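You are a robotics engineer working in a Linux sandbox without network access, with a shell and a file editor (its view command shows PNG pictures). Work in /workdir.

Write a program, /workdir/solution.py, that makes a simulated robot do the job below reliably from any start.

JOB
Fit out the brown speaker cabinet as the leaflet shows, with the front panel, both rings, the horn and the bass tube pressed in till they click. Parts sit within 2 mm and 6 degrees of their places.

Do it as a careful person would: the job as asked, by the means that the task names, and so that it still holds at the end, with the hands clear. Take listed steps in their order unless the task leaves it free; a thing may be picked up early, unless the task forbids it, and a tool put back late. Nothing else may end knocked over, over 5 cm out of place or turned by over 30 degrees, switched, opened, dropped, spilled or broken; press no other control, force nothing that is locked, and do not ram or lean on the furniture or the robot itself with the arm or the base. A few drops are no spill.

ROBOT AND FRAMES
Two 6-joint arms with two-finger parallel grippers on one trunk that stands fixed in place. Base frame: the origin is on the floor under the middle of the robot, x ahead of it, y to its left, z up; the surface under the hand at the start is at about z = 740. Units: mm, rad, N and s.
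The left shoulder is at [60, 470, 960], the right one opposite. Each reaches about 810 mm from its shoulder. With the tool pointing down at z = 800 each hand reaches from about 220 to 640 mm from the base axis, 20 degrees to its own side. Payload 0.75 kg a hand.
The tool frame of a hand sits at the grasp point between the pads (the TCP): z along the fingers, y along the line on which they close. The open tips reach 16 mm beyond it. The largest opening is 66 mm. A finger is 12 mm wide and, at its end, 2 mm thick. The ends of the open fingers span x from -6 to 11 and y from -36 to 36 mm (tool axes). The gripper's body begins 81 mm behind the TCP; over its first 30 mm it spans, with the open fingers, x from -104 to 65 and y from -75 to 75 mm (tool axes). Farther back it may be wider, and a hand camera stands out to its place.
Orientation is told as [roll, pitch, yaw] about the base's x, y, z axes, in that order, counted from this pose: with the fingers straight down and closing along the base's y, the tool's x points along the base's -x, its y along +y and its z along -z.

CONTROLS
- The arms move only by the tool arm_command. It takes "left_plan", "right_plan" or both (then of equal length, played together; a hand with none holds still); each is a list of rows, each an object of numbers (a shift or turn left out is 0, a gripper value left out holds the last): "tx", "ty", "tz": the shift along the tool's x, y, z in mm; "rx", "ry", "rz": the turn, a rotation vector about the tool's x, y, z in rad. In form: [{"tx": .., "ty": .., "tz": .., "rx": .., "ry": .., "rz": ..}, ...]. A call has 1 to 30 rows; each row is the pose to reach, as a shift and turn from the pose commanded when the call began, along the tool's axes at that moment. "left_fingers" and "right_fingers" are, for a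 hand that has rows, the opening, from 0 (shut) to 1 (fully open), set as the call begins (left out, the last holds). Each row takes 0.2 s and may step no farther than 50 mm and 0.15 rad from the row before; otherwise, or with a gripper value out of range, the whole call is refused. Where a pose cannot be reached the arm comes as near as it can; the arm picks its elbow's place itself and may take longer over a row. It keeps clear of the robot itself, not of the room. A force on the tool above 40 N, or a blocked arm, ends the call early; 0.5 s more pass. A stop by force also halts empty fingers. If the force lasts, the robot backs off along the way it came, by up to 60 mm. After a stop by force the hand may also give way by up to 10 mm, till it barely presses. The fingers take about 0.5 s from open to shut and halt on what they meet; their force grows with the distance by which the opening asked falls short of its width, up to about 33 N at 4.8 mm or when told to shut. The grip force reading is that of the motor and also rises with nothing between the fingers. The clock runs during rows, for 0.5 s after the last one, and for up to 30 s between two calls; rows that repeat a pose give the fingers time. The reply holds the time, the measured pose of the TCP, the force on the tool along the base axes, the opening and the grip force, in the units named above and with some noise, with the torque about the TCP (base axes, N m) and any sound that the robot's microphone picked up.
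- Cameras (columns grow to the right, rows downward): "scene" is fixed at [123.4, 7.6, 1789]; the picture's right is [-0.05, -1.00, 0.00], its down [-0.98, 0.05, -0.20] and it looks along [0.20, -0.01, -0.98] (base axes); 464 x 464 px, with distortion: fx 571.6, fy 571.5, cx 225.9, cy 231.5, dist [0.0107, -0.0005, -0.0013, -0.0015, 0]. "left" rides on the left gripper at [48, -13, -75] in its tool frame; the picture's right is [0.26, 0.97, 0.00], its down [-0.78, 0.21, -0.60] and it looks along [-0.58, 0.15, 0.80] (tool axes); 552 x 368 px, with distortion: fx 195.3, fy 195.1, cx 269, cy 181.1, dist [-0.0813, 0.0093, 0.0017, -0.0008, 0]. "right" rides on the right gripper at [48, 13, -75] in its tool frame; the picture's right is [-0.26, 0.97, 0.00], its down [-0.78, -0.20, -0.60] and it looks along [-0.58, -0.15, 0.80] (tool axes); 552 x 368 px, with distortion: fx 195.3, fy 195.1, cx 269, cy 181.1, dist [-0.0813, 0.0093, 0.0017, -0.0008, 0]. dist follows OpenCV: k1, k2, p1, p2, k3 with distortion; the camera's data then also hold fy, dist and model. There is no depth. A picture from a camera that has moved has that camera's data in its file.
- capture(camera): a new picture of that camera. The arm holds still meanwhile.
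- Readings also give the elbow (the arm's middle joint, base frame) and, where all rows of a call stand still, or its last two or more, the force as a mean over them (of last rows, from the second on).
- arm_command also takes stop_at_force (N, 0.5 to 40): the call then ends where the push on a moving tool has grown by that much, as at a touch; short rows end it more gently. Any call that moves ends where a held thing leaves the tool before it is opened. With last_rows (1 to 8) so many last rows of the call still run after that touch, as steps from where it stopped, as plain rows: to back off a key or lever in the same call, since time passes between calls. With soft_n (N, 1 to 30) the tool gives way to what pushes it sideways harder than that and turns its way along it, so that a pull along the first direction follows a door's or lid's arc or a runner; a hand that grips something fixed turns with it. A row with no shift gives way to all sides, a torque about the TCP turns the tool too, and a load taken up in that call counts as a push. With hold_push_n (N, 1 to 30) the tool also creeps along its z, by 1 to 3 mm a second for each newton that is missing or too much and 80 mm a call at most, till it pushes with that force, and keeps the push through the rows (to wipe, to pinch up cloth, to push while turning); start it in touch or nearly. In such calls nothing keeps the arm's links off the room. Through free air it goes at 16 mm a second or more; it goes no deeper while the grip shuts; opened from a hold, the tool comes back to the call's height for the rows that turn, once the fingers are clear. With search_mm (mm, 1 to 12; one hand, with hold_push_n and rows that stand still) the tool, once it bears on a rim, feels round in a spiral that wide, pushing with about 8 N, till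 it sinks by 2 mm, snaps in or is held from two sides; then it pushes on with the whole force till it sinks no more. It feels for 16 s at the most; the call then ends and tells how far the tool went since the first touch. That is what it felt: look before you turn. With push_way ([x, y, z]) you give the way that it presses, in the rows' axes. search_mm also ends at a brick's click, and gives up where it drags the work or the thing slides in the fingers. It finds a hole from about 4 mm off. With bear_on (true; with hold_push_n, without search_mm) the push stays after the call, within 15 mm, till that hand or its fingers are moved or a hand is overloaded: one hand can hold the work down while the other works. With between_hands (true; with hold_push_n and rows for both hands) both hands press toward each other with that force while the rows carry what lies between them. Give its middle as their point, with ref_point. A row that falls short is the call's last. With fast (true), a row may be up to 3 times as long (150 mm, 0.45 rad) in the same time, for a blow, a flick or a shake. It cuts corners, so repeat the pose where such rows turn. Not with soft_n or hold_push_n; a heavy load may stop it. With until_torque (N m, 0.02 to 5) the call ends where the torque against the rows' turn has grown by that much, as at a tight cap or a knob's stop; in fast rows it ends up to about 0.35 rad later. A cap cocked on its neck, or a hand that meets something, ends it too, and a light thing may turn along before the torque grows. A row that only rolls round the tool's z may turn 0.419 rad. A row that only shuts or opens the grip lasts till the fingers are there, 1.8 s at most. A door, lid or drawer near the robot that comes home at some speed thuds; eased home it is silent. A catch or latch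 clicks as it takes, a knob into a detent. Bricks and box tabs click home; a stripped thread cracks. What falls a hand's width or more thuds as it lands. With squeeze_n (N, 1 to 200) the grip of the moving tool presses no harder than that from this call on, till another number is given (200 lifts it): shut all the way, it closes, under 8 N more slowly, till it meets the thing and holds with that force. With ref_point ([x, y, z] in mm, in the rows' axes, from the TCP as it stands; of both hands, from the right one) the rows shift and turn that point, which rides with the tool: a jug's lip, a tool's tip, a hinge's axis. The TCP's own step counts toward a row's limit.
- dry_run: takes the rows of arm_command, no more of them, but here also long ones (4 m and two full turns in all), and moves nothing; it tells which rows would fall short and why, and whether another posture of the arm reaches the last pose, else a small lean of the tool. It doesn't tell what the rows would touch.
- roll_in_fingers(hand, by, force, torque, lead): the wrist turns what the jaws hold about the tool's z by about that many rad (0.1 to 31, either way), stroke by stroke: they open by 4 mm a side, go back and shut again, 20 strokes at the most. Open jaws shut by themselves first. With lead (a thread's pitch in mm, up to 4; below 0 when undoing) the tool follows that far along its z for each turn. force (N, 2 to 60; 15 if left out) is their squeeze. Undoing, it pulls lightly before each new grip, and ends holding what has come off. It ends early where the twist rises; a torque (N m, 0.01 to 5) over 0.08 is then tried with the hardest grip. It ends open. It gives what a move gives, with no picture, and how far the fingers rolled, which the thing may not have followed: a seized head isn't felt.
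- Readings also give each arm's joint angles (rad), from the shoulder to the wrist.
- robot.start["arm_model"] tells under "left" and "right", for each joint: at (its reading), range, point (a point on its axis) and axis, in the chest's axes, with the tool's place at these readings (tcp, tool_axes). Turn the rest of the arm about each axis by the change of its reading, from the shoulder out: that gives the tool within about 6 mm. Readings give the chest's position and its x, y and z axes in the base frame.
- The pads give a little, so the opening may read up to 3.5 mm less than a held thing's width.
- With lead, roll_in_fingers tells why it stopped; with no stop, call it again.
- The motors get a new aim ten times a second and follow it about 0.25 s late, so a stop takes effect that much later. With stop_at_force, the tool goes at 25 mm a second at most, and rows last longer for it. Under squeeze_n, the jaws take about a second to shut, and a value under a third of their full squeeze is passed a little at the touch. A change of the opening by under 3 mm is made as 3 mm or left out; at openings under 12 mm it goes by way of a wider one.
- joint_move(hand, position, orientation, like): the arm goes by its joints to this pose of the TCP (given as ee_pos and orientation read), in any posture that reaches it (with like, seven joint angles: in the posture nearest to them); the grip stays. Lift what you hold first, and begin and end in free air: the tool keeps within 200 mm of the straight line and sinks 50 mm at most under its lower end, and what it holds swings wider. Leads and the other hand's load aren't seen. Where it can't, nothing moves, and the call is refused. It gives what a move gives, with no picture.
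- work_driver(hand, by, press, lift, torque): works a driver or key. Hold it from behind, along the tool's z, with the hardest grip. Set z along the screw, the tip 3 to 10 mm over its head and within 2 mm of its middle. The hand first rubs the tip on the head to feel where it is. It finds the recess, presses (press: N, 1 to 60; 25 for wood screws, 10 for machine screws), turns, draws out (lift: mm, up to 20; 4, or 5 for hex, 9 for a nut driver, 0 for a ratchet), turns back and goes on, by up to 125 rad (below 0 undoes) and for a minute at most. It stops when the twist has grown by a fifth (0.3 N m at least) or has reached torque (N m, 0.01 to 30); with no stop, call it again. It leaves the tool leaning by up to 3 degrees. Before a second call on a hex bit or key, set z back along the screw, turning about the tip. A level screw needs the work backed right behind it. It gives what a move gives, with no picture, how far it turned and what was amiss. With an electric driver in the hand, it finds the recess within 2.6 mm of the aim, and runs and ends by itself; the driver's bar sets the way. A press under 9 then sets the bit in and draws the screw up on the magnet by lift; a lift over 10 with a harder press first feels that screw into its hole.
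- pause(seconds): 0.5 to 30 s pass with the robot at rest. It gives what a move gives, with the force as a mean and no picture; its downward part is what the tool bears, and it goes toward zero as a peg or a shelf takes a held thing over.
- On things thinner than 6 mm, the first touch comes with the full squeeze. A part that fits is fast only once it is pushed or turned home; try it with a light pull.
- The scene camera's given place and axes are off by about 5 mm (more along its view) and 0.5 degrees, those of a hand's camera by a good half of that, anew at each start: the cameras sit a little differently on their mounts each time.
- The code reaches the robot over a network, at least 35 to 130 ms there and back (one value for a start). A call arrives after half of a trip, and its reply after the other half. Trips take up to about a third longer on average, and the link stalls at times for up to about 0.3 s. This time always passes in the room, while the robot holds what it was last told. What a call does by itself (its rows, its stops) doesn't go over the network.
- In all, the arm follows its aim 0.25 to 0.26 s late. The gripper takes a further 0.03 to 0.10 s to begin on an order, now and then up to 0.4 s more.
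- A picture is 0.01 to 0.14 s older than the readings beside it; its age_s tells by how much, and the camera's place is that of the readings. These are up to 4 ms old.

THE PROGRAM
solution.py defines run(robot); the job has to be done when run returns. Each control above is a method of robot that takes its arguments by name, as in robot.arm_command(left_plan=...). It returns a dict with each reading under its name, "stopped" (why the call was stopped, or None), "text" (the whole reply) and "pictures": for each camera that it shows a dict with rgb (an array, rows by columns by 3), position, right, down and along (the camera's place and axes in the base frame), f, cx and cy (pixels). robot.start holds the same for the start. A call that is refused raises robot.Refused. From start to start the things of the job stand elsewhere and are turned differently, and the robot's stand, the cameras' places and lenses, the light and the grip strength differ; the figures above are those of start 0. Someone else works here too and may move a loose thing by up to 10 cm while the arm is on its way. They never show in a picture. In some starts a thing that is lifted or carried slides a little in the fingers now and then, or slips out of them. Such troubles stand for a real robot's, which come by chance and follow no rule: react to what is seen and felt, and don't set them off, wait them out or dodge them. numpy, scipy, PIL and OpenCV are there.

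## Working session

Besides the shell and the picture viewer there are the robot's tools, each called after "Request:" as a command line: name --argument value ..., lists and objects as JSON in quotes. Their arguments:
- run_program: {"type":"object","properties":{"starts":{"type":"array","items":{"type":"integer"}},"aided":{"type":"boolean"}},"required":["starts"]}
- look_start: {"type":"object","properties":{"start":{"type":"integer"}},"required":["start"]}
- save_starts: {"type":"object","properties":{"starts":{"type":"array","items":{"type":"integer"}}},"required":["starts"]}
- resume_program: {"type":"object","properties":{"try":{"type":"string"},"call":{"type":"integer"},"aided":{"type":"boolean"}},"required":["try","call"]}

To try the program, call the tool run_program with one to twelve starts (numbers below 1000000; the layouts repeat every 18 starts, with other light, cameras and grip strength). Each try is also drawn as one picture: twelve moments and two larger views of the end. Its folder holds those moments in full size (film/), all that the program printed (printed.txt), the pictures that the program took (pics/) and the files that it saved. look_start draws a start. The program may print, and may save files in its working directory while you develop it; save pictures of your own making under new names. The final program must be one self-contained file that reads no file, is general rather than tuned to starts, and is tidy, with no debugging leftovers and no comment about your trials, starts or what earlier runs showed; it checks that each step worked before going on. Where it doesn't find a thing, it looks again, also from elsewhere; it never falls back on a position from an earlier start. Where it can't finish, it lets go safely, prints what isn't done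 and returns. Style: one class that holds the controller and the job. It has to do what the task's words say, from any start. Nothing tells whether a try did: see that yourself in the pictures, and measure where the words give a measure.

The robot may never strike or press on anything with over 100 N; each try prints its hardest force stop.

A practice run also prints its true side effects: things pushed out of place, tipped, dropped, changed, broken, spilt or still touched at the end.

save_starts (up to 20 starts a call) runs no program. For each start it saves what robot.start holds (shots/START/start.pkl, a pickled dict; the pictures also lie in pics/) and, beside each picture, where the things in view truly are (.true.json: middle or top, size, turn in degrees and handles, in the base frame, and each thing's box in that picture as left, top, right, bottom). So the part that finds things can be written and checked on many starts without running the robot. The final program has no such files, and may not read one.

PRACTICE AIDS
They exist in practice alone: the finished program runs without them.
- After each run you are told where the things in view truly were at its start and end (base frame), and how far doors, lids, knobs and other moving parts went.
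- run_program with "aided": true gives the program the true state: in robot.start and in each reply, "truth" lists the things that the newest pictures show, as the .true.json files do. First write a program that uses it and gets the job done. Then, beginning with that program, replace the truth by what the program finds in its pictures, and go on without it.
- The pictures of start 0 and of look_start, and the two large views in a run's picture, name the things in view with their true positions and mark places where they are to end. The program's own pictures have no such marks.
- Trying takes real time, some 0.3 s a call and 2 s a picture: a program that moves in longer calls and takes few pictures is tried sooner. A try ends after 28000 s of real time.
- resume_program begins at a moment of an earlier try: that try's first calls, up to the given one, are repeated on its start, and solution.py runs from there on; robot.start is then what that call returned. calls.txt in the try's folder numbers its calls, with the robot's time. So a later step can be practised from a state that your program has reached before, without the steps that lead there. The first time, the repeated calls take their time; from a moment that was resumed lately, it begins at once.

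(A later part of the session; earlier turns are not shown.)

```bash
cd /workdir; cat src/30_vision* src/35_calibration*
```

```text
# ---------------------------------------------------------------- seeing

WAYS = 8


def make_view(picture, camera, error=0.3):
    """A picture with its edges sorted by direction, from a camera whose pose is off by some degrees of error."""
    image = cv2.GaussianBlur(picture["rgb"].astype(np.float32), (0, 0), 0.6)
    pale = image[(np.ptp(image, axis=2) < 0.25 * image.max(2)) & (image.min(2) > 70)]
    white = np.median(pale, axis=0) if len(pale) > 500 else np.full(3, 150.0)
    image = (image * (150 / white)).astype(np.float32)
    slopes = np.stack([cv2.Sobel(np.sqrt(image + 10), cv2.CV_32F, 1 - k, k) for k in (0, 1)])
    strongest = (slopes**2).sum(0).argmax(2)[None, :, :, None]
    across, down = np.take_along_axis(slopes, strongest, axis=3)[..., 0] * 100
    edges = cv2.Canny(across.astype(np.int16), down.astype(np.int16), 110, 190, L2gradient=True) > 0
    ways = np.arctan2(down, across) % np.pi * WAYS / np.pi
    near = [edges & (np.abs((ways - k + WAYS / 2) % WAYS - WAYS / 2) < 0.9) for k in range(WAYS)]
    gaps = np.stack([cv2.distanceTransform((~mask).astype(np.uint8), cv2.DIST_L2, 3) for mask in near])
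    red, green, blue = np.moveaxis(np.log((image + 12) / 162), 2, 0)
    tones = np.dstack([np.maximum(green, -1.3), red - green, blue - green])
    return Record(image=image, gaps=np.minimum(4 * gaps + 0.5, 255).astype(np.uint8), tones=tones.astype(np.float16),
                  lens=[picture[key] for key in ("f", "fy", "cx", "cy")], distortion=picture["dist"],
                  camera=camera, error=error, blockers=[])


def project(view, points):
    """Where points fall in the picture, and which of them are inside it."""
    local = (points - view.camera[:3, 3]) @ view.camera[:3, :3]
    depth = np.maximum(local[..., 2], 1)
    x, y = local[..., 0] / depth, local[..., 1] / depth
    k1, k2, p1, p2, k3 = view.distortion
    fx, fy, cx, cy = view.lens
    square = np.minimum(x * x + y * y, 6)
    radial = 1 + square * (k1 + square * (k2 + square * k3))
    column = fx * (x * radial + 2 * p1 * x * y + p2 * (square + 2 * x * x)) + cx
    row = fy * (y * radial + 2 * p2 * x * y + p1 * (square + 2 * y * y)) + cy
    height, width = view.image.shape[:2]
    inside = (depth > 15) & (column > 3) & (column < width - 4) & (row > 3) & (row < height - 4)
    return np.stack([column, row], -1), inside


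def project_edges(view, points, directions):
    """As project, and with each edge's unit normal in the picture."""
    pixels, inside = project(view, points)
    along = project(view, points + 0.2 * directions)[0] - pixels
    return pixels, inside, unit(along[..., ::-1] * [-1, 1] + 1e-9)


def unhidden(view, points, others):
    """Which points the camera sees, past the fingers and past other things."""
    seen, eye = project(view, points)[1], view.camera[:3, 3]
    rays = unit(points - eye)
    for form, pose in [*view.blockers, *others]:
        close = seen & (norm(np.cross(rays, pose[:3, 3] - eye), axis=1) < form.size + 2)
        if close.any():
            into = inv(pose)
            seen[close] = ~hidden(form, carry(into, eye), carry(into, points[close]), 1.2)
    return seen


def in_sight(view, form, pose, points, others):
    """Which of a shape's points the camera sees, past the shape itself too."""
    seen = unhidden(view, carry(pose, points), others)
    seen[seen] = ~hidden(form, carry(inv(pose), view.camera[:3, 3]), points[seen], -0.35)
    return seen


def features(view, form, pose, others):
    """The edge points and the coloured spots of a shape that are in sight and tell something."""
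    edges, numbers = outline(form, carry(inv(pose), view.camera[:3, 3]))
    seen = in_sight(view, form, pose, edges[:, :3], others)
    edges, numbers = edges[seen], numbers[seen]
    pixels, _, normals = project_edges(view, carry(pose, edges[:, :3]), edges[:, 3:] @ pose[:3, :3].T)
    apart = pixels[:, None] - pixels
    crowded = (norm(apart, axis=2) < 5) & (np.abs((apart * normals).sum(2)) < 1.8)
    crowded &= (numbers[:, None] > numbers) & (np.abs(normals @ normals.T) > 0.8)
    paint = {colour: spots[in_sight(view, form, pose, spots, others)] for colour, spots in form.paint.items()}
    return edges[~crowded.any(1)], {colour: spots for colour, spots in paint.items() if len(spots)}


def likeness(tones, colour):
    middle, width = COLOURS[colour]
    return 1 / (1 + (((tones - middle) / width) ** 2).sum(-1) ** 2 / 25)


def lookup(pixels, inside):
    return tuple(np.where(inside, pixels[..., k] + 0.5, 0).astype(int) for k in (1, 0))


def colour_match(view, paint, axes, places):
    """For each of many poses, how well the picture has the paint's colours: 0 to 1."""
    shares, weights = [np.ones(len(places))], [1e-6]
    for colour, spots in paint.items():
        pixels, inside = project(view, spots @ axes.transpose(0, 2, 1) + places[:, None])
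        shares.append((likeness(view.tones[lookup(pixels, inside)], colour) * inside).mean(1))
        weights.append(np.sqrt(len(spots)))
    return np.average(shares, axis=0, weights=weights)


def edge_match(view, edges, axes, places, slack):
    """For each of many poses, the share of the edges that the picture has within the slack."""
    axes = axes.transpose(0, 2, 1)
    pixels, inside, normals = project_edges(view, edges[:, :3] @ axes + places[:, None], edges[:, 3:] @ axes)
    ways = np.round(np.arctan2(normals[..., 1], normals[..., 0]) * WAYS / np.pi).astype(int) % WAYS
    return (inside / (1 + (view.gaps[(ways, *lookup(pixels, inside))] / (4 * slack)) ** 2)).mean(1)


def edge_offsets(view, pixels, normals, reach):
    """How far along each normal the picture's edge lies, and whether there is one."""
    offsets = np.arange(-reach - 1, reach + 1.01, 0.5)
    profile = 0
    for aside in (-1, 0, 1):
        where = pixels + aside * normals[:, ::-1] * [-1, 1]
        where = (where[:, None] + offsets[:, None] * normals[:, None]).astype(np.float32)
        profile += cv2.remap(view.image, where, None, cv2.INTER_CUBIC, borderMode=cv2.BORDER_REPLICATE) / 3
    slope = norm(profile[:, 2:] - profile[:, :-2], axis=2)
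    before, here, after, offsets = slope[:, :-2], slope[:, 1:-1], slope[:, 2:], offsets[2:-2]
    peaks = np.where((here >= before) & (here > after), here, 0)
    best = np.arange(len(pixels)), (np.sqrt(peaks) * np.exp(-0.5 * (offsets / reach) ** 2)).argmax(1)
    bulge = np.minimum((before - 2 * here + after)[best], -1e-6)
    return offsets[best[1]] + np.clip(0.25 * (before - after)[best] / bulge, -0.5, 0.5), peaks[best] > 5


def fit(view, form, guess, doubt, others=(), start=None):
    """Pull a shape's edges onto the picture's.  Gives None where too little of it is in sight."""
    free = np.zeros(doubt.shape[1]) if start is None else start
    pose = nudged(guess, doubt @ free)
    edges, paint = features(view, form, pose, others)
    if len(edges) < 12:
        return None
    for reach in (2.5, 2, 1.5, 1.5):
        points = carry(pose, edges[:, :3])
        pixels, _, normals = project_edges(view, points, edges[:, 3:] @ pose[:3, :3].T)
        offsets, found = edge_offsets(view, pixels, normals, reach)
        pull = np.stack([((project(view, points + 0.05 * axis)[0] - pixels) * normals).sum(1) / 0.05
                         for axis in (X, Y, Z)], 1)
        slopes = np.c_[pull, np.cross(points - pose[:3, 3], pull)] @ doubt
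        change = np.zeros(len(free))
        for _ in range(5):
            misses = offsets - slopes @ change
            weighted = slopes.T * (found / (1 + (misses / (0.4 * reach)) ** 2) ** 2 / 0.6**2)
            certainty = weighted @ slopes + np.eye(len(free))
            change = np.linalg.solve(certainty, weighted @ offsets - free)
        free = free + change
        pose = nudged(guess, doubt @ free)
    on_edge = np.mean(found / (1 + (misses / 0.7) ** 4))
    colour = colour_match(view, paint, pose[None, :3, :3], pose[None, :3, 3])[0]
    return Record(pose=pose, quality=on_edge * (0.3 + 0.7 * colour), count=len(edges), surprise=norm(free),
                  covariance=doubt @ inv(certainty) @ doubt.T, on_edge=on_edge, colour=colour)


def thinned(rows, count):
    return rows[:: -(-len(rows) // count)]


def find(view, form, guess, doubt, others=()):
    """Search around a guess for a shape, coarse to fine, and fit the best few candidates."""
    edges, paint = features(view, form, guess, others)
    if len(edges) < 12:
        return None
    edges, paint = thinned(edges, 120), {colour: thinned(spots, 16) for colour, spots in paint.items()}
    pixels = project(view, carry(guess, edges[:, :3]))[0]
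    moved = [project(view, carry(nudged(guess, step), edges[:, :3]))[0] - pixels for step in doubt.T]
    size = np.sqrt((np.array(moved) ** 2).sum((0, 2)).mean())
    chance = np.random.default_rng(0)
    best = np.zeros((1, doubt.shape[1]))
    for scale, count in ((1.3, 2000), (0.3, 900), (0.1, 600)):
        if size * scale < 0.7:
            break
        tried = np.vstack([best, best[np.arange(count) % len(best)] + scale * chance.normal(size=(count, len(best.T)))])
        steps = tried @ doubt.T
        axes, places = turn(steps[:, 3:]) @ guess[:3, :3], guess[:3, 3] + steps[:, :3]
        score = edge_match(view, edges, axes, places, 0.8 + 0.15 * size * scale)
        score *= (0.3 + 0.7 * colour_match(view, paint, axes, places)) / (1 + 0.004 * (tried**2).sum(1))
        best = tried[np.argsort(-score)[:30]]
    starts = []
    for start in [*best, 0 * best[0]]:
        if all(norm(np.tensordot(start - other, moved, 1), axis=1).mean() > 1.5 for other in starts):
            starts.append(start)
    fits = [fit(view, form, guess, doubt, others, start) for start in starts[:4] + starts[4:][-1:]]
    return max(filter(None, fits), key=lambda found: found.quality - 0.003 * found.surprise**2, default=None)


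def likely_places(view, form, rest, area, headings):
    """Scatter a resting shape over the places that have its first colour, and breed the poses that match."""
    above = carry(inv(rest), 1000 * Z - 300 * X)
    edges = outline(form, above)[0]
    edges = thinned(edges[~hidden(form, above, edges[:, :3], -0.35)], 70)
    paint = {colour: spots[~hidden(form, above, spots, -0.35)] for colour, spots in form.paint.items()}
    paint = {colour: thinned(spots, 12) for colour, spots in paint.items() if len(spots)}
    colour, spots = next(iter(paint.items()))
    spots = carry(rest, spots)
    cells = np.meshgrid(*(np.arange(*span, 2.0) for span in area), TABLE + spots[:, 2].mean())
    cells = np.stack(cells, -1).reshape(-1, 3)
    pixels, inside = project(view, cells)
    odds = inside * likeness(view.tones[lookup(pixels, inside)], colour) ** 2
    if odds.sum() < 1:
        return []
    chance = np.random.default_rng(0)
    angles = chance.uniform(-headings, headings, 12000)
    places = cells[chance.choice(len(cells), len(angles), p=odds / odds.sum())]
    places -= (turn(angles[:, None] * Z) @ spots[chance.choice(len(spots), len(angles)), :, None])[..., 0]
    places[:, 2] = TABLE
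    for blur in (4, 2.5, 1.5):
        axes = turn(angles[:, None] * Z)
        poses = axes @ rest[:3, :3], places + axes @ rest[:3, 3]
        slack = 0.6 + blur * view.lens[0] / norm(places - view.camera[:3, 3], axis=1)[:, None]
        scores = [edge_match(view, edges, *batch) * (0.15 + colour_match(view, paint, *batch[:2]))
                  for batch in zip(*(np.array_split(values, 12) for values in (*poses, slack)))]
        order = np.argsort(-np.concatenate(scores))
        kinds = np.c_[places[order, :2] / 25, angles[order]] // 1
        best = order[np.sort(np.unique(kinds, axis=0, return_index=True)[1])[:60]]
        jitter = chance.normal(size=(60, len(best), 3)) * blur * (np.arange(60) > 0)[:, None, None]
        places = (places[best] + jitter * [1, 1, 0]).reshape(-1, 3)
        angles = (angles[best] + 1.5 * jitter[..., 2] / form.radius).ravel()
    return [frame(place, turn_z(angle)) for place, angle in zip(places[:len(best)], angles)]


def search(view, form, rest, area, others=(), count=3, headings=np.pi):
    """Search an area of the table for a shape that rests so.  Gives the likely places, fitted, the best first."""
    turns = form.turns if abs(rest[2, 2]) > 0.9 else 1
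    guesses, fits = [], []
    for guess in likely_places(view, form, rest, area, headings * (turns > 0)):
        if len(guesses) < count and all(norm(guess[:3, 3] - other[:3, 3]) > 15 for other in guesses):
            guesses.append(guess)
    for guess, half in product(guesses, (0, np.pi)[:1 + (turns == 1 and headings > 2)]):
        ray = guess[:3, 3] - view.camera[:3, 3]
        doubt = spread([2.5, 2.5, 1], [view.error, view.error, min(120 / form.radius, 8) * (turns > 0)])
        doubt = np.c_[doubt, np.r_[ray * view.error * DEGREE / unit(ray)[2], 0, 0, 0]]
        fits.append(find(view, form, guess @ frame(axes=turn_z(half)) @ rest, doubt, others))
    return sorted(filter(None, fits), key=lambda found: -found.quality)


def spin_free(doubt, form, pose):
    """The doubt without the turn of a round thing about its own axis, which doesn't show."""
    axis = np.r_[0, 0, 0, pose[:3, 2]] * (not form.turns)
    return doubt - np.outer(axis, axis @ doubt)


def resting_doubt(item, slack):
    """How far a thing at rest may be off, if its place is known within the slack."""
    if item.rest is None:
        return spin_free(spread([slack / 2] * 3, [slack] * 3), item.form, item.pose)
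    round_about_upright = not item.form.turns and abs(item.rest[2, 2]) > 0.9
    return spread([slack, slack, 1.5], [0.4, 0.4, 0 if round_about_upright else 40 * slack / item.form.radius + 0.5])


def find_simplest(view, form, cases, others, margin=0.07):
    """Try guesses with their doubts in turn: a later one counts only if it clearly fits better.

    Gives the shape's pose, or None, and the number of the case.
    """
    best, number = Record(quality=0.42 - margin, pose=None), 0
    for k, (guess, doubt) in enumerate(cases):
        if best.quality < (0.93 if k < 2 else 0.7):
            found = find(view, form, guess, spin_free(doubt, form, guess), others)
            if found and found.quality > max(best.quality + margin, 0.55 * (k > 1)):
                best, number = found, k
    return best.pose, number


def find_in_all(views, form, guess, doubt, others=()):
    """Find a shape in every view that shows it.  Gives the mean pose, and the mean quality of the fits."""
    fits = list(filter(None, (find(view, form, guess, doubt, others) for view in views)))
    good = [found for found in fits if found.quality > 0.5]
    if not good:
        return Record(pose=guess, quality=0)
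    weights = [inv(found.covariance + spread([0.5] * 3, [0.2] * 3) ** 2) for found in good]
    pulls = [weight @ step_between(guess, found.pose) for weight, found in zip(weights, good)]
    quality = np.average([found.quality for found in fits], weights=[found.count for found in fits])
    return Record(pose=nudged(guess, np.linalg.solve(sum(weights), sum(pulls))), quality=quality)


def table_edge(views, nearest):
    """The x of the table's front edge between the arms, given that of the nearest thing on it."""
    xs, angles = block(np.arange(nearest - 150, nearest), np.arange(-4, 4.1, 0.5) * DEGREE, [0]).T[:2]
    lines = turn(angles[:, None] * Z), np.outer(xs, X) + TABLE * Z
    support = sum(edge_match(view, line((0, -250, 0), (0, 250, 0), 10), *lines, 1.2) for view in views)
    return xs[support > 0.8 * support.max()].max() if support.max() > 1.2 else nearest - 25


# ---------------------------------------------------------------- calibration


def corrected(cabinet, errors):
    x, y, angle = (errors * RIG_ERRORS)[-3:]
    return nudged(cabinet, np.array([x, y, 0, 0, 0, angle]))


def expected(hand, errors, joints, cabinet):
    """The cabinet's pose in the camera's frame at these joint readings; with none, that of the fingers."""
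    rig = make_rig(hand, errors)
    return inv(rig.mount) if joints is None else inv(forward(rig, joints) @ rig.mount) @ corrected(cabinet, errors)


def sensitivity(hand, errors, joints, cabinet):
    pose = expected(hand, errors, joints, cabinet)
    return np.array([step_between(pose, expected(hand, errors + step, joints, cabinet))
                     for step in np.eye(len(errors)) * 0.01]).T / 0.01


def root(covariance):
    sizes, ways = np.linalg.eigh(covariance)
    return ways * np.sqrt(np.maximum(sizes, 0))


def most_telling(hand, poses, cabinet, count):
    """Of many viewpoints, the few that tell most about an arm's errors."""
    rig, gains = make_rig(hand), []
    for pose in poses:
        away = norm(pose[:3, 3] - cabinet[:3, 3]) / 100 + 0.7
        slopes = sensitivity(hand, 0 * RIG_ERRORS, inverse(rig, pose), cabinet)
        slopes /= np.repeat([0.3 * away, 0.1 * DEGREE * away], 3)[:, None]
        gains.append(slopes.T @ slopes)
    certainty, chosen = np.eye(len(RIG_ERRORS)), []
    for _ in range(min(count, len(poses))):
        best = max(set(range(len(poses))) - set(chosen), key=lambda k: np.linalg.slogdet(certainty + gains[k])[1])
        chosen.append(best)
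        certainty = certainty + gains[best]
    return sorted((poses[k] for k in chosen), key=lambda pose: inverse(rig, pose)[5])


def label_end(views):
    """+1 if the pale label lies where the cabinet's shape has it, -1 if at the other end.

    The views come with the cabinet's pose in each.
    """
    ends = [], []
    for (view, pose), k in product(views, (0, 1)):
        points = spots((66, 77), (-19, 19), 8.4, (4, 12)) * [1 - 2 * k, 1, 1]
        points = points[in_sight(view, FORMS["cabinet"], pose, points, ())]
        ends[k].extend(view.tones[lookup(*project(view, carry(pose, points)))] @ [0, -1, 1])
    return -1 if all(ends) and np.mean(ends[1]) > np.mean(ends[0]) else 1


def solve_calibration(hand, shots, opening, cabinet):
    """Find fingers and cabinet in each shot and fit the arm's errors to that, with ever narrower searches.

    Gives the arm's geometry, the cabinet's pose and the number of views of it that agree with them.
    """
    errors, fingers = 0 * RIG_ERRORS, finger_shape(opening, hand)
    unknown, unsteady = np.eye(len(errors)), spread([0.4] * 3, [0.15] * 3) ** 2

    def misses(errors):
        return np.array([weight @ step_between(expected(hand, errors, joints, cabinet), pose)
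                         for joints, pose, weight in sightings]).reshape(-1, 6)

    for used, caution, width in ((shots[:1], 1, 0.1), (shots, 4, 0.15), (shots, 4, 0.03), (shots, 4, 0)):
        sightings = []
        for shot, form in product(used, (fingers, FORMS["cabinet"])):
            joints = None if form is fingers else shot.joints
            slopes = sensitivity(hand, errors, joints, cabinet)
            doubt = root(slopes @ unknown @ slopes.T + 9 * unsteady)
            found = find(shot.view, form, expected(hand, errors, joints, cabinet), doubt)
            if found and form is fingers:
                shot.view.blockers = [(fingers, found.pose)]
            if found and found.quality > 0.4:
                sightings.append((joints, found.pose, inv(root(found.covariance + unsteady))))
        for scale in (20, 6, 3):
            trust = 1 / np.hypot(1, norm(misses(errors), axis=1, keepdims=True) / scale)
            solution = least_squares(lambda errors: np.r_[(trust * misses(errors)).ravel(), errors], errors, max_nfev=4)
            errors = solution.x
        unknown = caution * inv(solution.jac.T @ solution.jac) + width**2 * np.eye(len(errors))
        way = label_end([(shot.view, expected(hand, errors, shot.joints, cabinet)) for shot in used])
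        cabinet = cabinet * [way, way, 1, 1]
    agreeing = [norm(miss) < 3.5 for miss, sighting in zip(misses(errors), sightings) if sighting[0] is not None]
    return make_rig(hand, errors), corrected(cabinet, errors), sum(agreeing)
```

```bash
cd /workdir; cat src/40_motion* src/50_sight*
```

```text
# ---------------------------------------------------------------- the robot at work


class Trouble(Exception):
    """A step did not work."""


class SpeakerFitter:
    """Controls both arms and does the job with them."""

    def __init__(self, robot):
        self.robot = robot
        self.arms = [Record(hand=hand, nominal=make_rig(hand), rig=make_rig(hand), load=None, parked=False, doubts=0,
                            calibrated=False, view=make_view(robot.start["pictures"][hand], None),
                            ways=np.zeros(6), sag=np.zeros(6), play=JOINT_PLAY.copy(),
                            friction_doubt=[np.diag(sizes) ** 2 for sizes in zip(JOINT_SAG, JOINT_PLAY / 3)])
                     for hand in ("right", "left")]
        self.cabinet, self.leaflet = thing("cabinet"), thing("leaflet")
        self.things = [self.cabinet]
        self.edge, self.clicks = WORKPLACE[0][0], 0
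        self.note(robot.start)

    # ------------------------------------------------------------ moving

    def note(self, reply):
        """Take over a reply's readings.  The joint angles are rounded, so the TCP's place sharpens them."""
        self.reply = reply
        self.clicks += "snap" in reply["text"] or "click" in reply["text"]
        for arm in self.arms:
            joints = np.array(reply[arm.hand + "_joint angles"])[[0, 1, 3, 4, 5, 6]]
            axes = Rotation.from_euler("xyz", reply[arm.hand + "_orientation"]).as_matrix() @ STRAIGHT_DOWN
            miss = step_between(forward(arm.nominal, joints), frame(reply[arm.hand + "_ee_pos"], axes))
            weights = np.repeat([5e-3, 0.7], 3)
            slopes = jacobian(arm.nominal, joints) * weights[:, None]
            arm.joints = joints + np.linalg.solve(slopes.T @ slopes + np.eye(6), slopes.T @ (weights * miss))
            arm.opening = reply[arm.hand + "_width"]
            if arm.load:
                arm.load.pose = self.tool(arm) @ arm.grip

    def tool(self, arm):
        return forward(arm.rig, arm.joints)

    def take_control(self, arm):
        """Rows count from the commanded pose, which no reading tells, so command a known one."""
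        arm.command = drawn_in(arm.nominal, shifted(forward(arm.nominal, arm.joints), 5 * Z), 0)
        angles = Rotation.from_matrix(arm.command[:3, :3] @ STRAIGHT_DOWN).as_euler("xyz")
        try:
            self.note(self.robot.joint_move(hand=arm.hand, position=arm.command[:3, 3].tolist(),
                                            orientation=angles.tolist(), like=self.reply[arm.hand + "_joint angles"]))
        except self.robot.Refused:
            arm.command = forward(arm.nominal, arm.joints + arm.sag)
        arm.aim = inverse(arm.nominal, arm.command)
        arm.sag[1:3] = (arm.aim - arm.joints)[1:3]

    def send(self, arm, aims, **options):
        """Give the motors these aims, one after the other.  Tells whether nothing stopped them."""
        poses, last = [], arm.aim
        for aim in aims:
            step = step_between(forward(arm.nominal, last), forward(arm.nominal, aim))
            count = int(max(norm(step[:3]) / 42, norm(step[3:]) / 0.13)) + 1
            poses += [forward(arm.nominal, between) for between in np.linspace(last, aim, count + 1)[1:]]
            last = aim
        for first in range(0, len(poses), 22):
            steps = [step_between(np.eye(4), inv(arm.command) @ pose) for pose in poses[first:first + 22]]
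            rows = [dict(zip(("tx", "ty", "tz", "rx", "ry", "rz"), step.tolist())) for step in steps]
            self.note(self.robot.arm_command(**{arm.hand + "_plan": rows}, **options))
            arm.command = forward(arm.nominal, arm.joints) if self.reply["stopped"] else poses[first + len(rows) - 1]
            arm.aim = inverse(arm.nominal, arm.command)
            if arm.load and arm.opening < arm.grasp.width - arm.grasp.give:
                self.lose(arm)
            if "out of reach" in self.reply["text"]:
                self.take_control(arm)
                return False
            if self.reply["stopped"]:
                return False
        return True

    def lose(self, arm):
        part, arm.load = arm.load, None
        part.lost = True
        raise Trouble(f"the {part.name} has slipped out of the fingers")

    def learn_friction(self, arm, wanted, moved, travelled):
        """Correct the sag and the play of each joint that moved by how far it fell short in free air."""
        for joint in np.nonzero(moved)[0]:
            drift = np.array([JOINT_SAG[joint] * (2 * travelled + 0.03), JOINT_PLAY[joint] * (0.2 * travelled + 0.03)])
            doubt, share = arm.friction_doubt[joint] + np.diag(drift**2), np.array([1, arm.ways[joint]])
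            gain = doubt @ share / (share @ doubt @ share + JOINT_SCATTER[joint] ** 2)
            change = gain * np.clip((wanted - arm.joints)[joint], -0.02, 0.02)
            arm.sag[joint] += change[0]
            arm.play[joint] = np.clip(arm.play[joint] + change[1], 0.001, 0.025)
            arm.friction_doubt[joint] = doubt - np.outer(gain, share @ doubt)

    def follow(self, arm, path):
        """Go along joint angles, aiming ahead by what gravity and friction hold back."""
        start, aims = arm.joints, []
        if joint_margin(arm.rig, path[-1]) < -0.1:
            raise Trouble(f"the {arm.hand} arm can't reach that far")
        for before, joints in zip([start, *path], path):
            arm.ways = np.where(np.abs(joints - before) > 1e-4, np.sign(joints - before), arm.ways)
            aims.append(joints + arm.sag + arm.play * arm.ways)
        if not self.send(arm, aims + aims[-1:]):
            raise Trouble(f"the {arm.hand} arm was stopped on its way")
        self.learn_friction(arm, path[-1], (arm.joints - start) * arm.ways > 0.005, norm(path[-1] - start))

    def glide(self, arm, goal, pace=20):
        self.follow(arm, straight_path(arm.rig, self.tool(arm), goal, pace))

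    def miss(self, arm, goal, point):
        return step_between(self.tool(arm) @ frame(point), goal @ frame(point))

    def inch(self, arm, goal, point, free=True):
        """One small move that puts a point of the tool where the goal has it.

        A joint that turns back has to cross its friction and lands less exactly, so others stand in where they can.
        """
        weights = np.array([1, 1, 0.4, 70, 70, 70])
        slopes, miss = weights[:, None] * jacobian(arm.rig, arm.joints, point), weights * self.miss(arm, goal, point)
        changes = (moving * np.linalg.lstsq(slopes * moving, miss)[0] for moving in product((0, 1), repeat=6))
        change = min(changes, key=lambda step: norm([*slopes @ step - miss, *REVERSAL_ERROR * (step * arm.ways < 0)]))
        wanted, arm.ways = arm.joints + change, np.where(change, np.sign(change), arm.ways)
        if self.send(arm, [np.where(change, wanted + arm.sag + arm.play * arm.ways, arm.aim)]) and free:
            self.learn_friction(arm, wanted, change, norm(change))

    def set_fingers(self, arm, opening, squeeze=200):
        self.send(arm, [arm.aim], squeeze_n=squeeze, **{arm.hand + "_fingers": min(opening / FULL_OPENING, 1.0)})

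    # ------------------------------------------------------------ keeping clear

    def room_for(self, points, ignore=()):
        """How far points stay from the table, the robot's stand, the leaflets and all things but those to ignore."""
        room = min(points[:, 2].min() - TABLE, (points - STAND_CORNER)[:, ::2].max(1).min(), AMPLE)
        for other in self.things:
            if other.pose is not None and not any(other is ignored for ignored in ignore):
                room = min(room, gap(other.form, other.pose, points))
        return min(room, self.room_at_back(points))

    def room_at_back(self, points):
        """The leaflet and those of the next jobs stand in a row, with gaps only where a part lies."""
        if self.leaflet.pose is None:
            return AMPLE
        local = carry(inv(self.leaflet.pose), points)
        in_front = -carry(frame(axes=turn_y(-LEAFLET_LEAN)), local)[:, 0]
        for other in self.things:
            if other.pose is not None:
                depth, across, _ = carry(inv(self.leaflet.pose), other.pose[:3, 3])
                if depth > -60 and abs(across) > LEAFLET_WIDTH / 2:
                    aside = local[:, 1] * np.sign(across)
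                    aside = np.minimum(aside - LEAFLET_WIDTH / 2, abs(across) + other.form.radius + 42 - aside)
                    in_front = np.maximum(in_front, np.minimum(aside, LEAFLET_DEPTH - local[:, 0]))
        return in_front.min()

    def room_in_flight(self, arm, tool):
        """The room around a hand and its load, with low things allowed for that nobody has looked at."""
        points = [carry(tool, points) for points in hand_points(round(arm.opening))]
        if arm.load:
            points.append(carry(tool @ arm.grip, arm.load.form.corners))
        points = np.vstack(points) + (not arm.calibrated) * 20 * (X - Z)
        return min(self.room_for(points, [arm.load]), points[:, 2].min() - TABLE - CLUTTER + AMPLE / 2)

    def routes(self, arm, goal):
        """Ways to the goal, the lowest first: each is a list of legs."""
        start, rig = self.tool(arm), arm.rig
        top = max(start[2, 3], goal[2, 3])
        for rise, draw_in in product((0, 20, 45, 80, 130), (0, 60, 140)):
            ends = [shifted(pose, (top + rise - pose[2, 3]) * Z) for pose in (start, goal)]
            ends = [drawn_in(rig, pose, draw_in) for pose in ends]
            yield [straight_path(rig, start, ends[0]), joint_path(rig, *ends), straight_path(rig, ends[1], goal)]

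    def travel(self, arm, goal):
        """Go to a pose through free air.  The way may be tight only near ends that are tight."""
        for other in self.arms:
            if other is not arm and not other.parked:
                self.park(other)
        arm.parked = False
        self.go_round(arm, goal)

    def go_round(self, arm, goal):
        ends = [(pose[:3, 3], self.room_in_flight(arm, pose) - 1.5) for pose in (self.tool(arm), goal)]
        for route in self.routes(arm, goal):
            path = sum(route, [])
            tools = (forward(arm.rig, joints) for joints in path)
            if all(self.room_in_flight(arm, tool) >= min(18, *(room + 0.15 * norm(tool[:3, 3] - place)
                                                               for place, room in ends)) for tool in tools):
                return self.follow(arm, path)
        raise Trouble(f"the {arm.hand} arm has no free way")

    def park(self, arm):
        """Bring a hand to its own side, out of the other's way and of the scene camera's view."""
        side = np.sign(arm.rig.shoulder[1])
        self.go_round(arm, frame([270, 590 * side, 980], turn_z(0.3 * side) @ STRAIGHT_DOWN))
        arm.parked = True

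    # ------------------------------------------------------------ looking

    def snapshot(self, arm):
        return make_view(self.robot.capture(camera=arm.hand)["pictures"][arm.hand], np.eye(4))

    def from_pose(self, arm, view, tool, opening):
        """A view as a hand's camera has it with the tool at this pose."""
        blockers = [(finger_shape(round(opening, 1), arm.hand), tool)]
        return Record(**{**vars(view), "camera": tool @ arm.rig.mount, "blockers": blockers,
                         "error": 0.3 if arm.calibrated else 3})

    def look(self, arm):
        return self.from_pose(arm, self.snapshot(arm), self.tool(arm), arm.opening)

    def others(self, item):
        return [(other.form, other.pose) for other in self.things if other is not item and other.pose is not None]

    def viewpoints(self, arm, point, distances, room, tilts=(0, 0.25, 0.5, 0.75)):
        """Free poses in reach from which a hand's camera sees a point, clear of the fingers."""
        outward = np.arctan2(*(point - arm.rig.shoulder)[1::-1])
        for away, tilt, lean, spin in product(distances, tilts, (0, -0.4, 0.4), (0, -0.6, 0.6, -1.2, 1.2)):
            axes = turn_z(outward) @ turn(lean * X) @ turn_y(-tilt) @ turn_z(spin) @ STRAIGHT_DOWN
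            tool = frame(point - axes @ (arm.rig.mount[:3, 3] + away * unit(np.array([-0.2, 0, 1]))), axes)
            if joint_margin(arm.rig, inverse(arm.rig, tool)) > 0.08:
                if self.room_in_flight(arm, shifted(tool, (room - 20) * (X / 2 - Z))) > 20:
                    yield tool

    def shown(self, arm, tool, points, item=None):
        """Which points the camera would see from a pose, past the fingers and all things but one."""
        view = self.from_pose(arm, arm.view, tool, arm.opening)
        return unhidden(view, points, self.others(item))

    # ------------------------------------------------------------ calibrating

    def first_sight(self, arm):
        """Look over the table from high up till cabinet and leaflet are found.  Gives the cabinet's pose and a shot."""
        side = np.sign(arm.rig.shoulder[1])
        for aside, x, spin in product((130, 10, 250), (340, 390), (-0.2, -0.6, 0.2)):
            pose = drawn_in(arm.rig, frame([x, aside * side, 1020], turn_z(spin * side) @ STRAIGHT_DOWN), 0)
            self.travel(arm, pose)
            shot = Record(joints=arm.joints, view=self.snapshot(arm))
            view = self.from_pose(arm, shot.view, self.tool(arm), arm.opening)
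            if self.leaflet.pose is None:
                found = search(view, self.leaflet.form, frame(), ((400, 900), WORKPLACE[1]), headings=0.25)
                self.leaflet.pose = levelled(found[0].pose) if found and found[0].quality > 0.62 else None
            found = search(view, self.cabinet.form, frame(), WORKPLACE)
            if found and found[0].quality > 0.58 and self.leaflet.pose is not None:
                return levelled(found[0].pose), shot
        raise Trouble(f"the {arm.hand} camera finds no cabinet with its leaflet")

    def calibrate(self, arm):
        """Find an arm's errors from views of the cabinet and the fingertips.  Gives those views."""
        first = not any(other.calibrated for other in self.arms)
        cabinet, shot = self.first_sight(arm)
        if first or norm((cabinet - self.cabinet.pose)[:3, 3]) > 45:
            self.cabinet.pose = cabinet
        rim = carry(cabinet, spots((-116, 116), (-38, 38), RIM + 1, (9, 3)))
        poses = [pose for pose in self.viewpoints(arm, rim.mean(0), (170, 220, 280, 350, 430), 30)
                 if self.shown(arm, pose, rim, self.cabinet).mean() > 0.8]
        shots = [shot]
        for pose in most_telling(arm.hand, poses, cabinet, 6):
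            self.travel(arm, pose)
            shots.append(Record(joints=arm.joints, view=self.snapshot(arm)))
        rig, cabinet, agreeing = solve_calibration(arm.hand, shots, arm.opening, cabinet)
        if agreeing < 6:
            raise Trouble(f"the {arm.hand} camera's views of the cabinet don't agree")

        def views():
            return [self.from_pose(arm, shot.view, forward(rig, shot.joints), arm.opening) for shot in shots]

        arm.rig, arm.calibrated = rig, True
        leaflet = find_in_all(views(), self.leaflet.form, self.leaflet.pose, spread([20, 20, 1], [0.3, 0.3, 3]),
                              [(self.cabinet.form, cabinet)])
        if first:
            self.leaflet.pose = levelled(leaflet.pose)
        else:
            # Both arms must agree on where things are: by the cabinet, unless the leaflet shows that it was moved.
            move, by_leaflet = levelled(self.cabinet.pose) @ inv(cabinet), self.leaflet.pose @ inv(levelled(leaflet.pose))
            if leaflet.quality > 0.6 and norm(((move - by_leaflet) @ cabinet)[:3, 3]) > 12:
                move = by_leaflet
            rig.shoulder, cabinet = carry(move, rig.shoulder), move @ cabinet
            rig.offsets[0] += heading(move) * rig.mirror[0]
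        self.cabinet.pose = cabinet
        return views()

    # ------------------------------------------------------------ finding things

    def sweep(self, arm, area, away=270):
        """Views that together show as much of an area as this arm can see from near by."""
        cells = block(*(np.arange(*span, 30) for span in area), [TABLE + 20])
        depth, across, _ = carry(inv(self.leaflet.pose), cells).T
        cells = cells[(depth < np.where(np.abs(across) > LEAFLET_WIDTH / 2, LEAFLET_DEPTH, 0)) & (cells[:, 0] > self.edge)]
        aims = block(*(np.linspace(*span, int(np.ptp(span) / 130) + 3)[1:-1] for span in area), [TABLE])
        poses = [pose for aim in aims for pose in self.viewpoints(arm, aim, [away], 30, (0, 0.35))]
        shown = []
        for pose in poses:
            rays = cells - carry(pose, arm.rig.mount[:3, 3])
            shown.append(self.shown(arm, pose, cells) & (norm(rays, axis=1) < 1.5 * away) & (unit(rays)[:, 2] < -0.65))
        views, unseen = [], np.ones(len(cells), bool)
        while poses and len(views) < 4:
            best = np.argmax((shown & unseen).sum(1))
            if (shown[best] & unseen).mean() < 0.04:
                break
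            unseen &= ~shown[best]
            self.travel(arm, poses[best])
            views.append(self.look(arm))
        return views

    def seek(self, item, views, area, witnesses=()):
        """Search views for a thing, at places that no other thing takes.  Tells whether it was found."""
        others, tried, best = self.others(item), [], Record(quality=0.56, pose=None)
        taken = [footprint(other.form, other.pose) for other in self.things if other is not item
                 and other.pose is not None and {item.name, other.name} != {"brace", "stand"}]
        for view, rest in product(views, RESTS.get(item.name, [frame()])):
            for found in search(view, item.form, rest, area, others):
                middle = footprint(item.form, found.pose).mean(0).tolist()
                if item is self.cabinet and found.pose[:3, 0] @ item.pose[:3, 0] < 0:
                    continue
                if (found.quality < 0.56 or any(cv2.pointPolygonTest(place, middle, True) > -5 for place in taken)
                        or any(norm(step_between(pose, found.pose) * np.repeat([1, 30], 3)) < 4 for pose in tried)):
                    continue
                tried.append(found.pose)
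                found = find_in_all([*views, *witnesses], item.form, found.pose, resting_doubt(item, 2.5), others)
                if found.quality > best.quality:
                    best = Record(quality=found.quality, pose=found.pose, rest=rest)
        if best.pose is not None:
            item.pose, item.rest, item.lost = levelled(best.pose, best.rest), best.rest, False
        return best.pose is not None

    def find_again(self, item, last=None):
        """Search for a thing around where it was, then over the whole table, from ever other places."""
        areas = [] if last is None else [(around(last, 140), 220)]
        for area, away in [*areas, (WORKPLACE, 300), *((area, 170) for area, _ in areas), (WORKPLACE, 220)]:
            for arm in sorted(self.arms, key=lambda arm: abs(arm.rig.shoulder[1] - np.mean(area[1]))):
                if not arm.load and arm.opening < FULL_OPENING - 3:
                    self.set_fingers(arm, FULL_OPENING)
                if self.seek(item, self.sweep(arm, area, away), area):
                    return
        raise Trouble(f"the {item.name} can't be found")

    def survey(self):
        """Calibrate both arms and find everything that the job needs."""
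        views, witnesses = [], []
        for arm in self.arms:
            self.take_control(arm)
        for arm in self.arms:
            witnesses += self.keep_trying(4, self.calibrate, arm)
            x, y = self.cabinet.pose[:2, 3]
            views += self.sweep(arm, ((x - 160, x + 210), sorted((y, y + 400 * np.sign(arm.rig.shoulder[1])))))
        names = ("panel", "rack", "foam", "board", "woofer", "woofer", "ring", "ring", "horn", "tweeter", "tube")
        items = [thing(name) for name in names]
        self.things += items
        for item in [item for item in items if not self.seek(item, views, WORKPLACE, witnesses)]:
            self.find_again(item)
        rack = items[1]
        self.things = [item for item in self.things if item is not rack] + [thing("stand", rack.pose)]
        self.things += [thing("brace", rack.pose @ pose) for pose in IN_STAND]
        self.edge = table_edge(views + witnesses, min(item.pose[0, 3] for item in self.things))

    def sight(self, view, item, slack):
        """Refine the pose of a thing at rest.  Tells whether it is there."""
        guess = item.pose if item.rest is None else levelled(item.pose, item.rest)
        found = find(view, item.form, guess, resting_doubt(item, slack), self.others(item))
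        there = bool(found) and found.quality > (0.42 if slack < 3 else 0.5)
        if there and found.count > item.form.radius:
            item.pose = found.pose
        return there

    def review(self, arm, view, part):
        """Check the things around a part, for someone may have moved one."""
        for item in self.things:
            points = carry(item.pose, item.form.corners)
            if item is not part and norm(points - part.pose[:3, 3], axis=1).min() < 130:
                if unhidden(view, points, self.others(item)).mean() > 0.6 and not self.sight(view, item, 3):
                    self.seek(item, [view], around(item.pose, 130))

    def sight_load(self, arm, view):
        """See how the load sits in the fingers: as it was taken, unless it has clearly slid."""
        part, tool, form, margin = arm.load, self.tool(arm), arm.load.form, 0.07
        if part.name == "foam":
            form, margin = squashed(form, arm.grip[1, :3], arm.opening / arm.grasp.width), 0.14
        doubt, pads = spread([3, 0.5, 3], [2, 8, 2], tool[:3, :3]), frame(FINGERTIP - 3 * Z)
        cases = [(tool @ pads @ frame(axes=turn_y(angle * DEGREE)) @ inv(pads) @ arm.taken, doubt)
                 for angle in (0, 18, -18, 36, -36, 54, -54)]
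        pose, slid = find_simplest(view, form, [(cases[0][0], 0.1 * doubt), *cases], self.others(part), margin)
        arm.doubts = arm.doubts + 1 if pose is None else 0
        if pose is None:
            raise Trouble(f"the {part.name} isn't seen in the fingers")
        part.pose, arm.grip = pose, inv(tool) @ pose
        if slid:
            arm.taken, change = arm.grip, step_between(arm.grasp.tool @ pads, inv(arm.grip) @ pads)
            if norm(change[:3]) > 4.5 or norm(change[3:]) > 6 * DEGREE:
                arm.grasp = Record(**{**vars(arm.grasp), "tool": inv(arm.grip)})
                raise Trouble(f"the {part.name} has slid in the fingers")

    def sight_seated(self, arm, part, seat):
        """See how a part lies in the cabinet.  Gives the step to it from its seat."""
        view = self.look(arm)
        self.sight(view, self.cabinet, 2)
        home = self.cabinet.pose @ seat
        cases = [(home, spread([1.2, 1.2, 0.5], [0.6, 0.6, 2])), (shifted(home, 3 * Z), spread([3, 3, 5], [5, 5, 5]))]
        if part.name == "foam":
            cases = [(home, spread([3.5, 3.5, 0.4], [0.4, 0.4, 6])), (shifted(home, 8 * Z), spread([4] * 3, [9] * 3))]
        pose, _ = find_simplest(view, part.form, cases, self.others(part), 0.15 if part.name == "foam" else 0.07)
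        if pose is None:
            part.lost = True
            raise Trouble(f"the {part.name} isn't seen in its place")
        part.pose = pose
        middle = frame((part.form.low + part.form.high) / 2)
        return step_between(home @ middle, pose @ middle)
```

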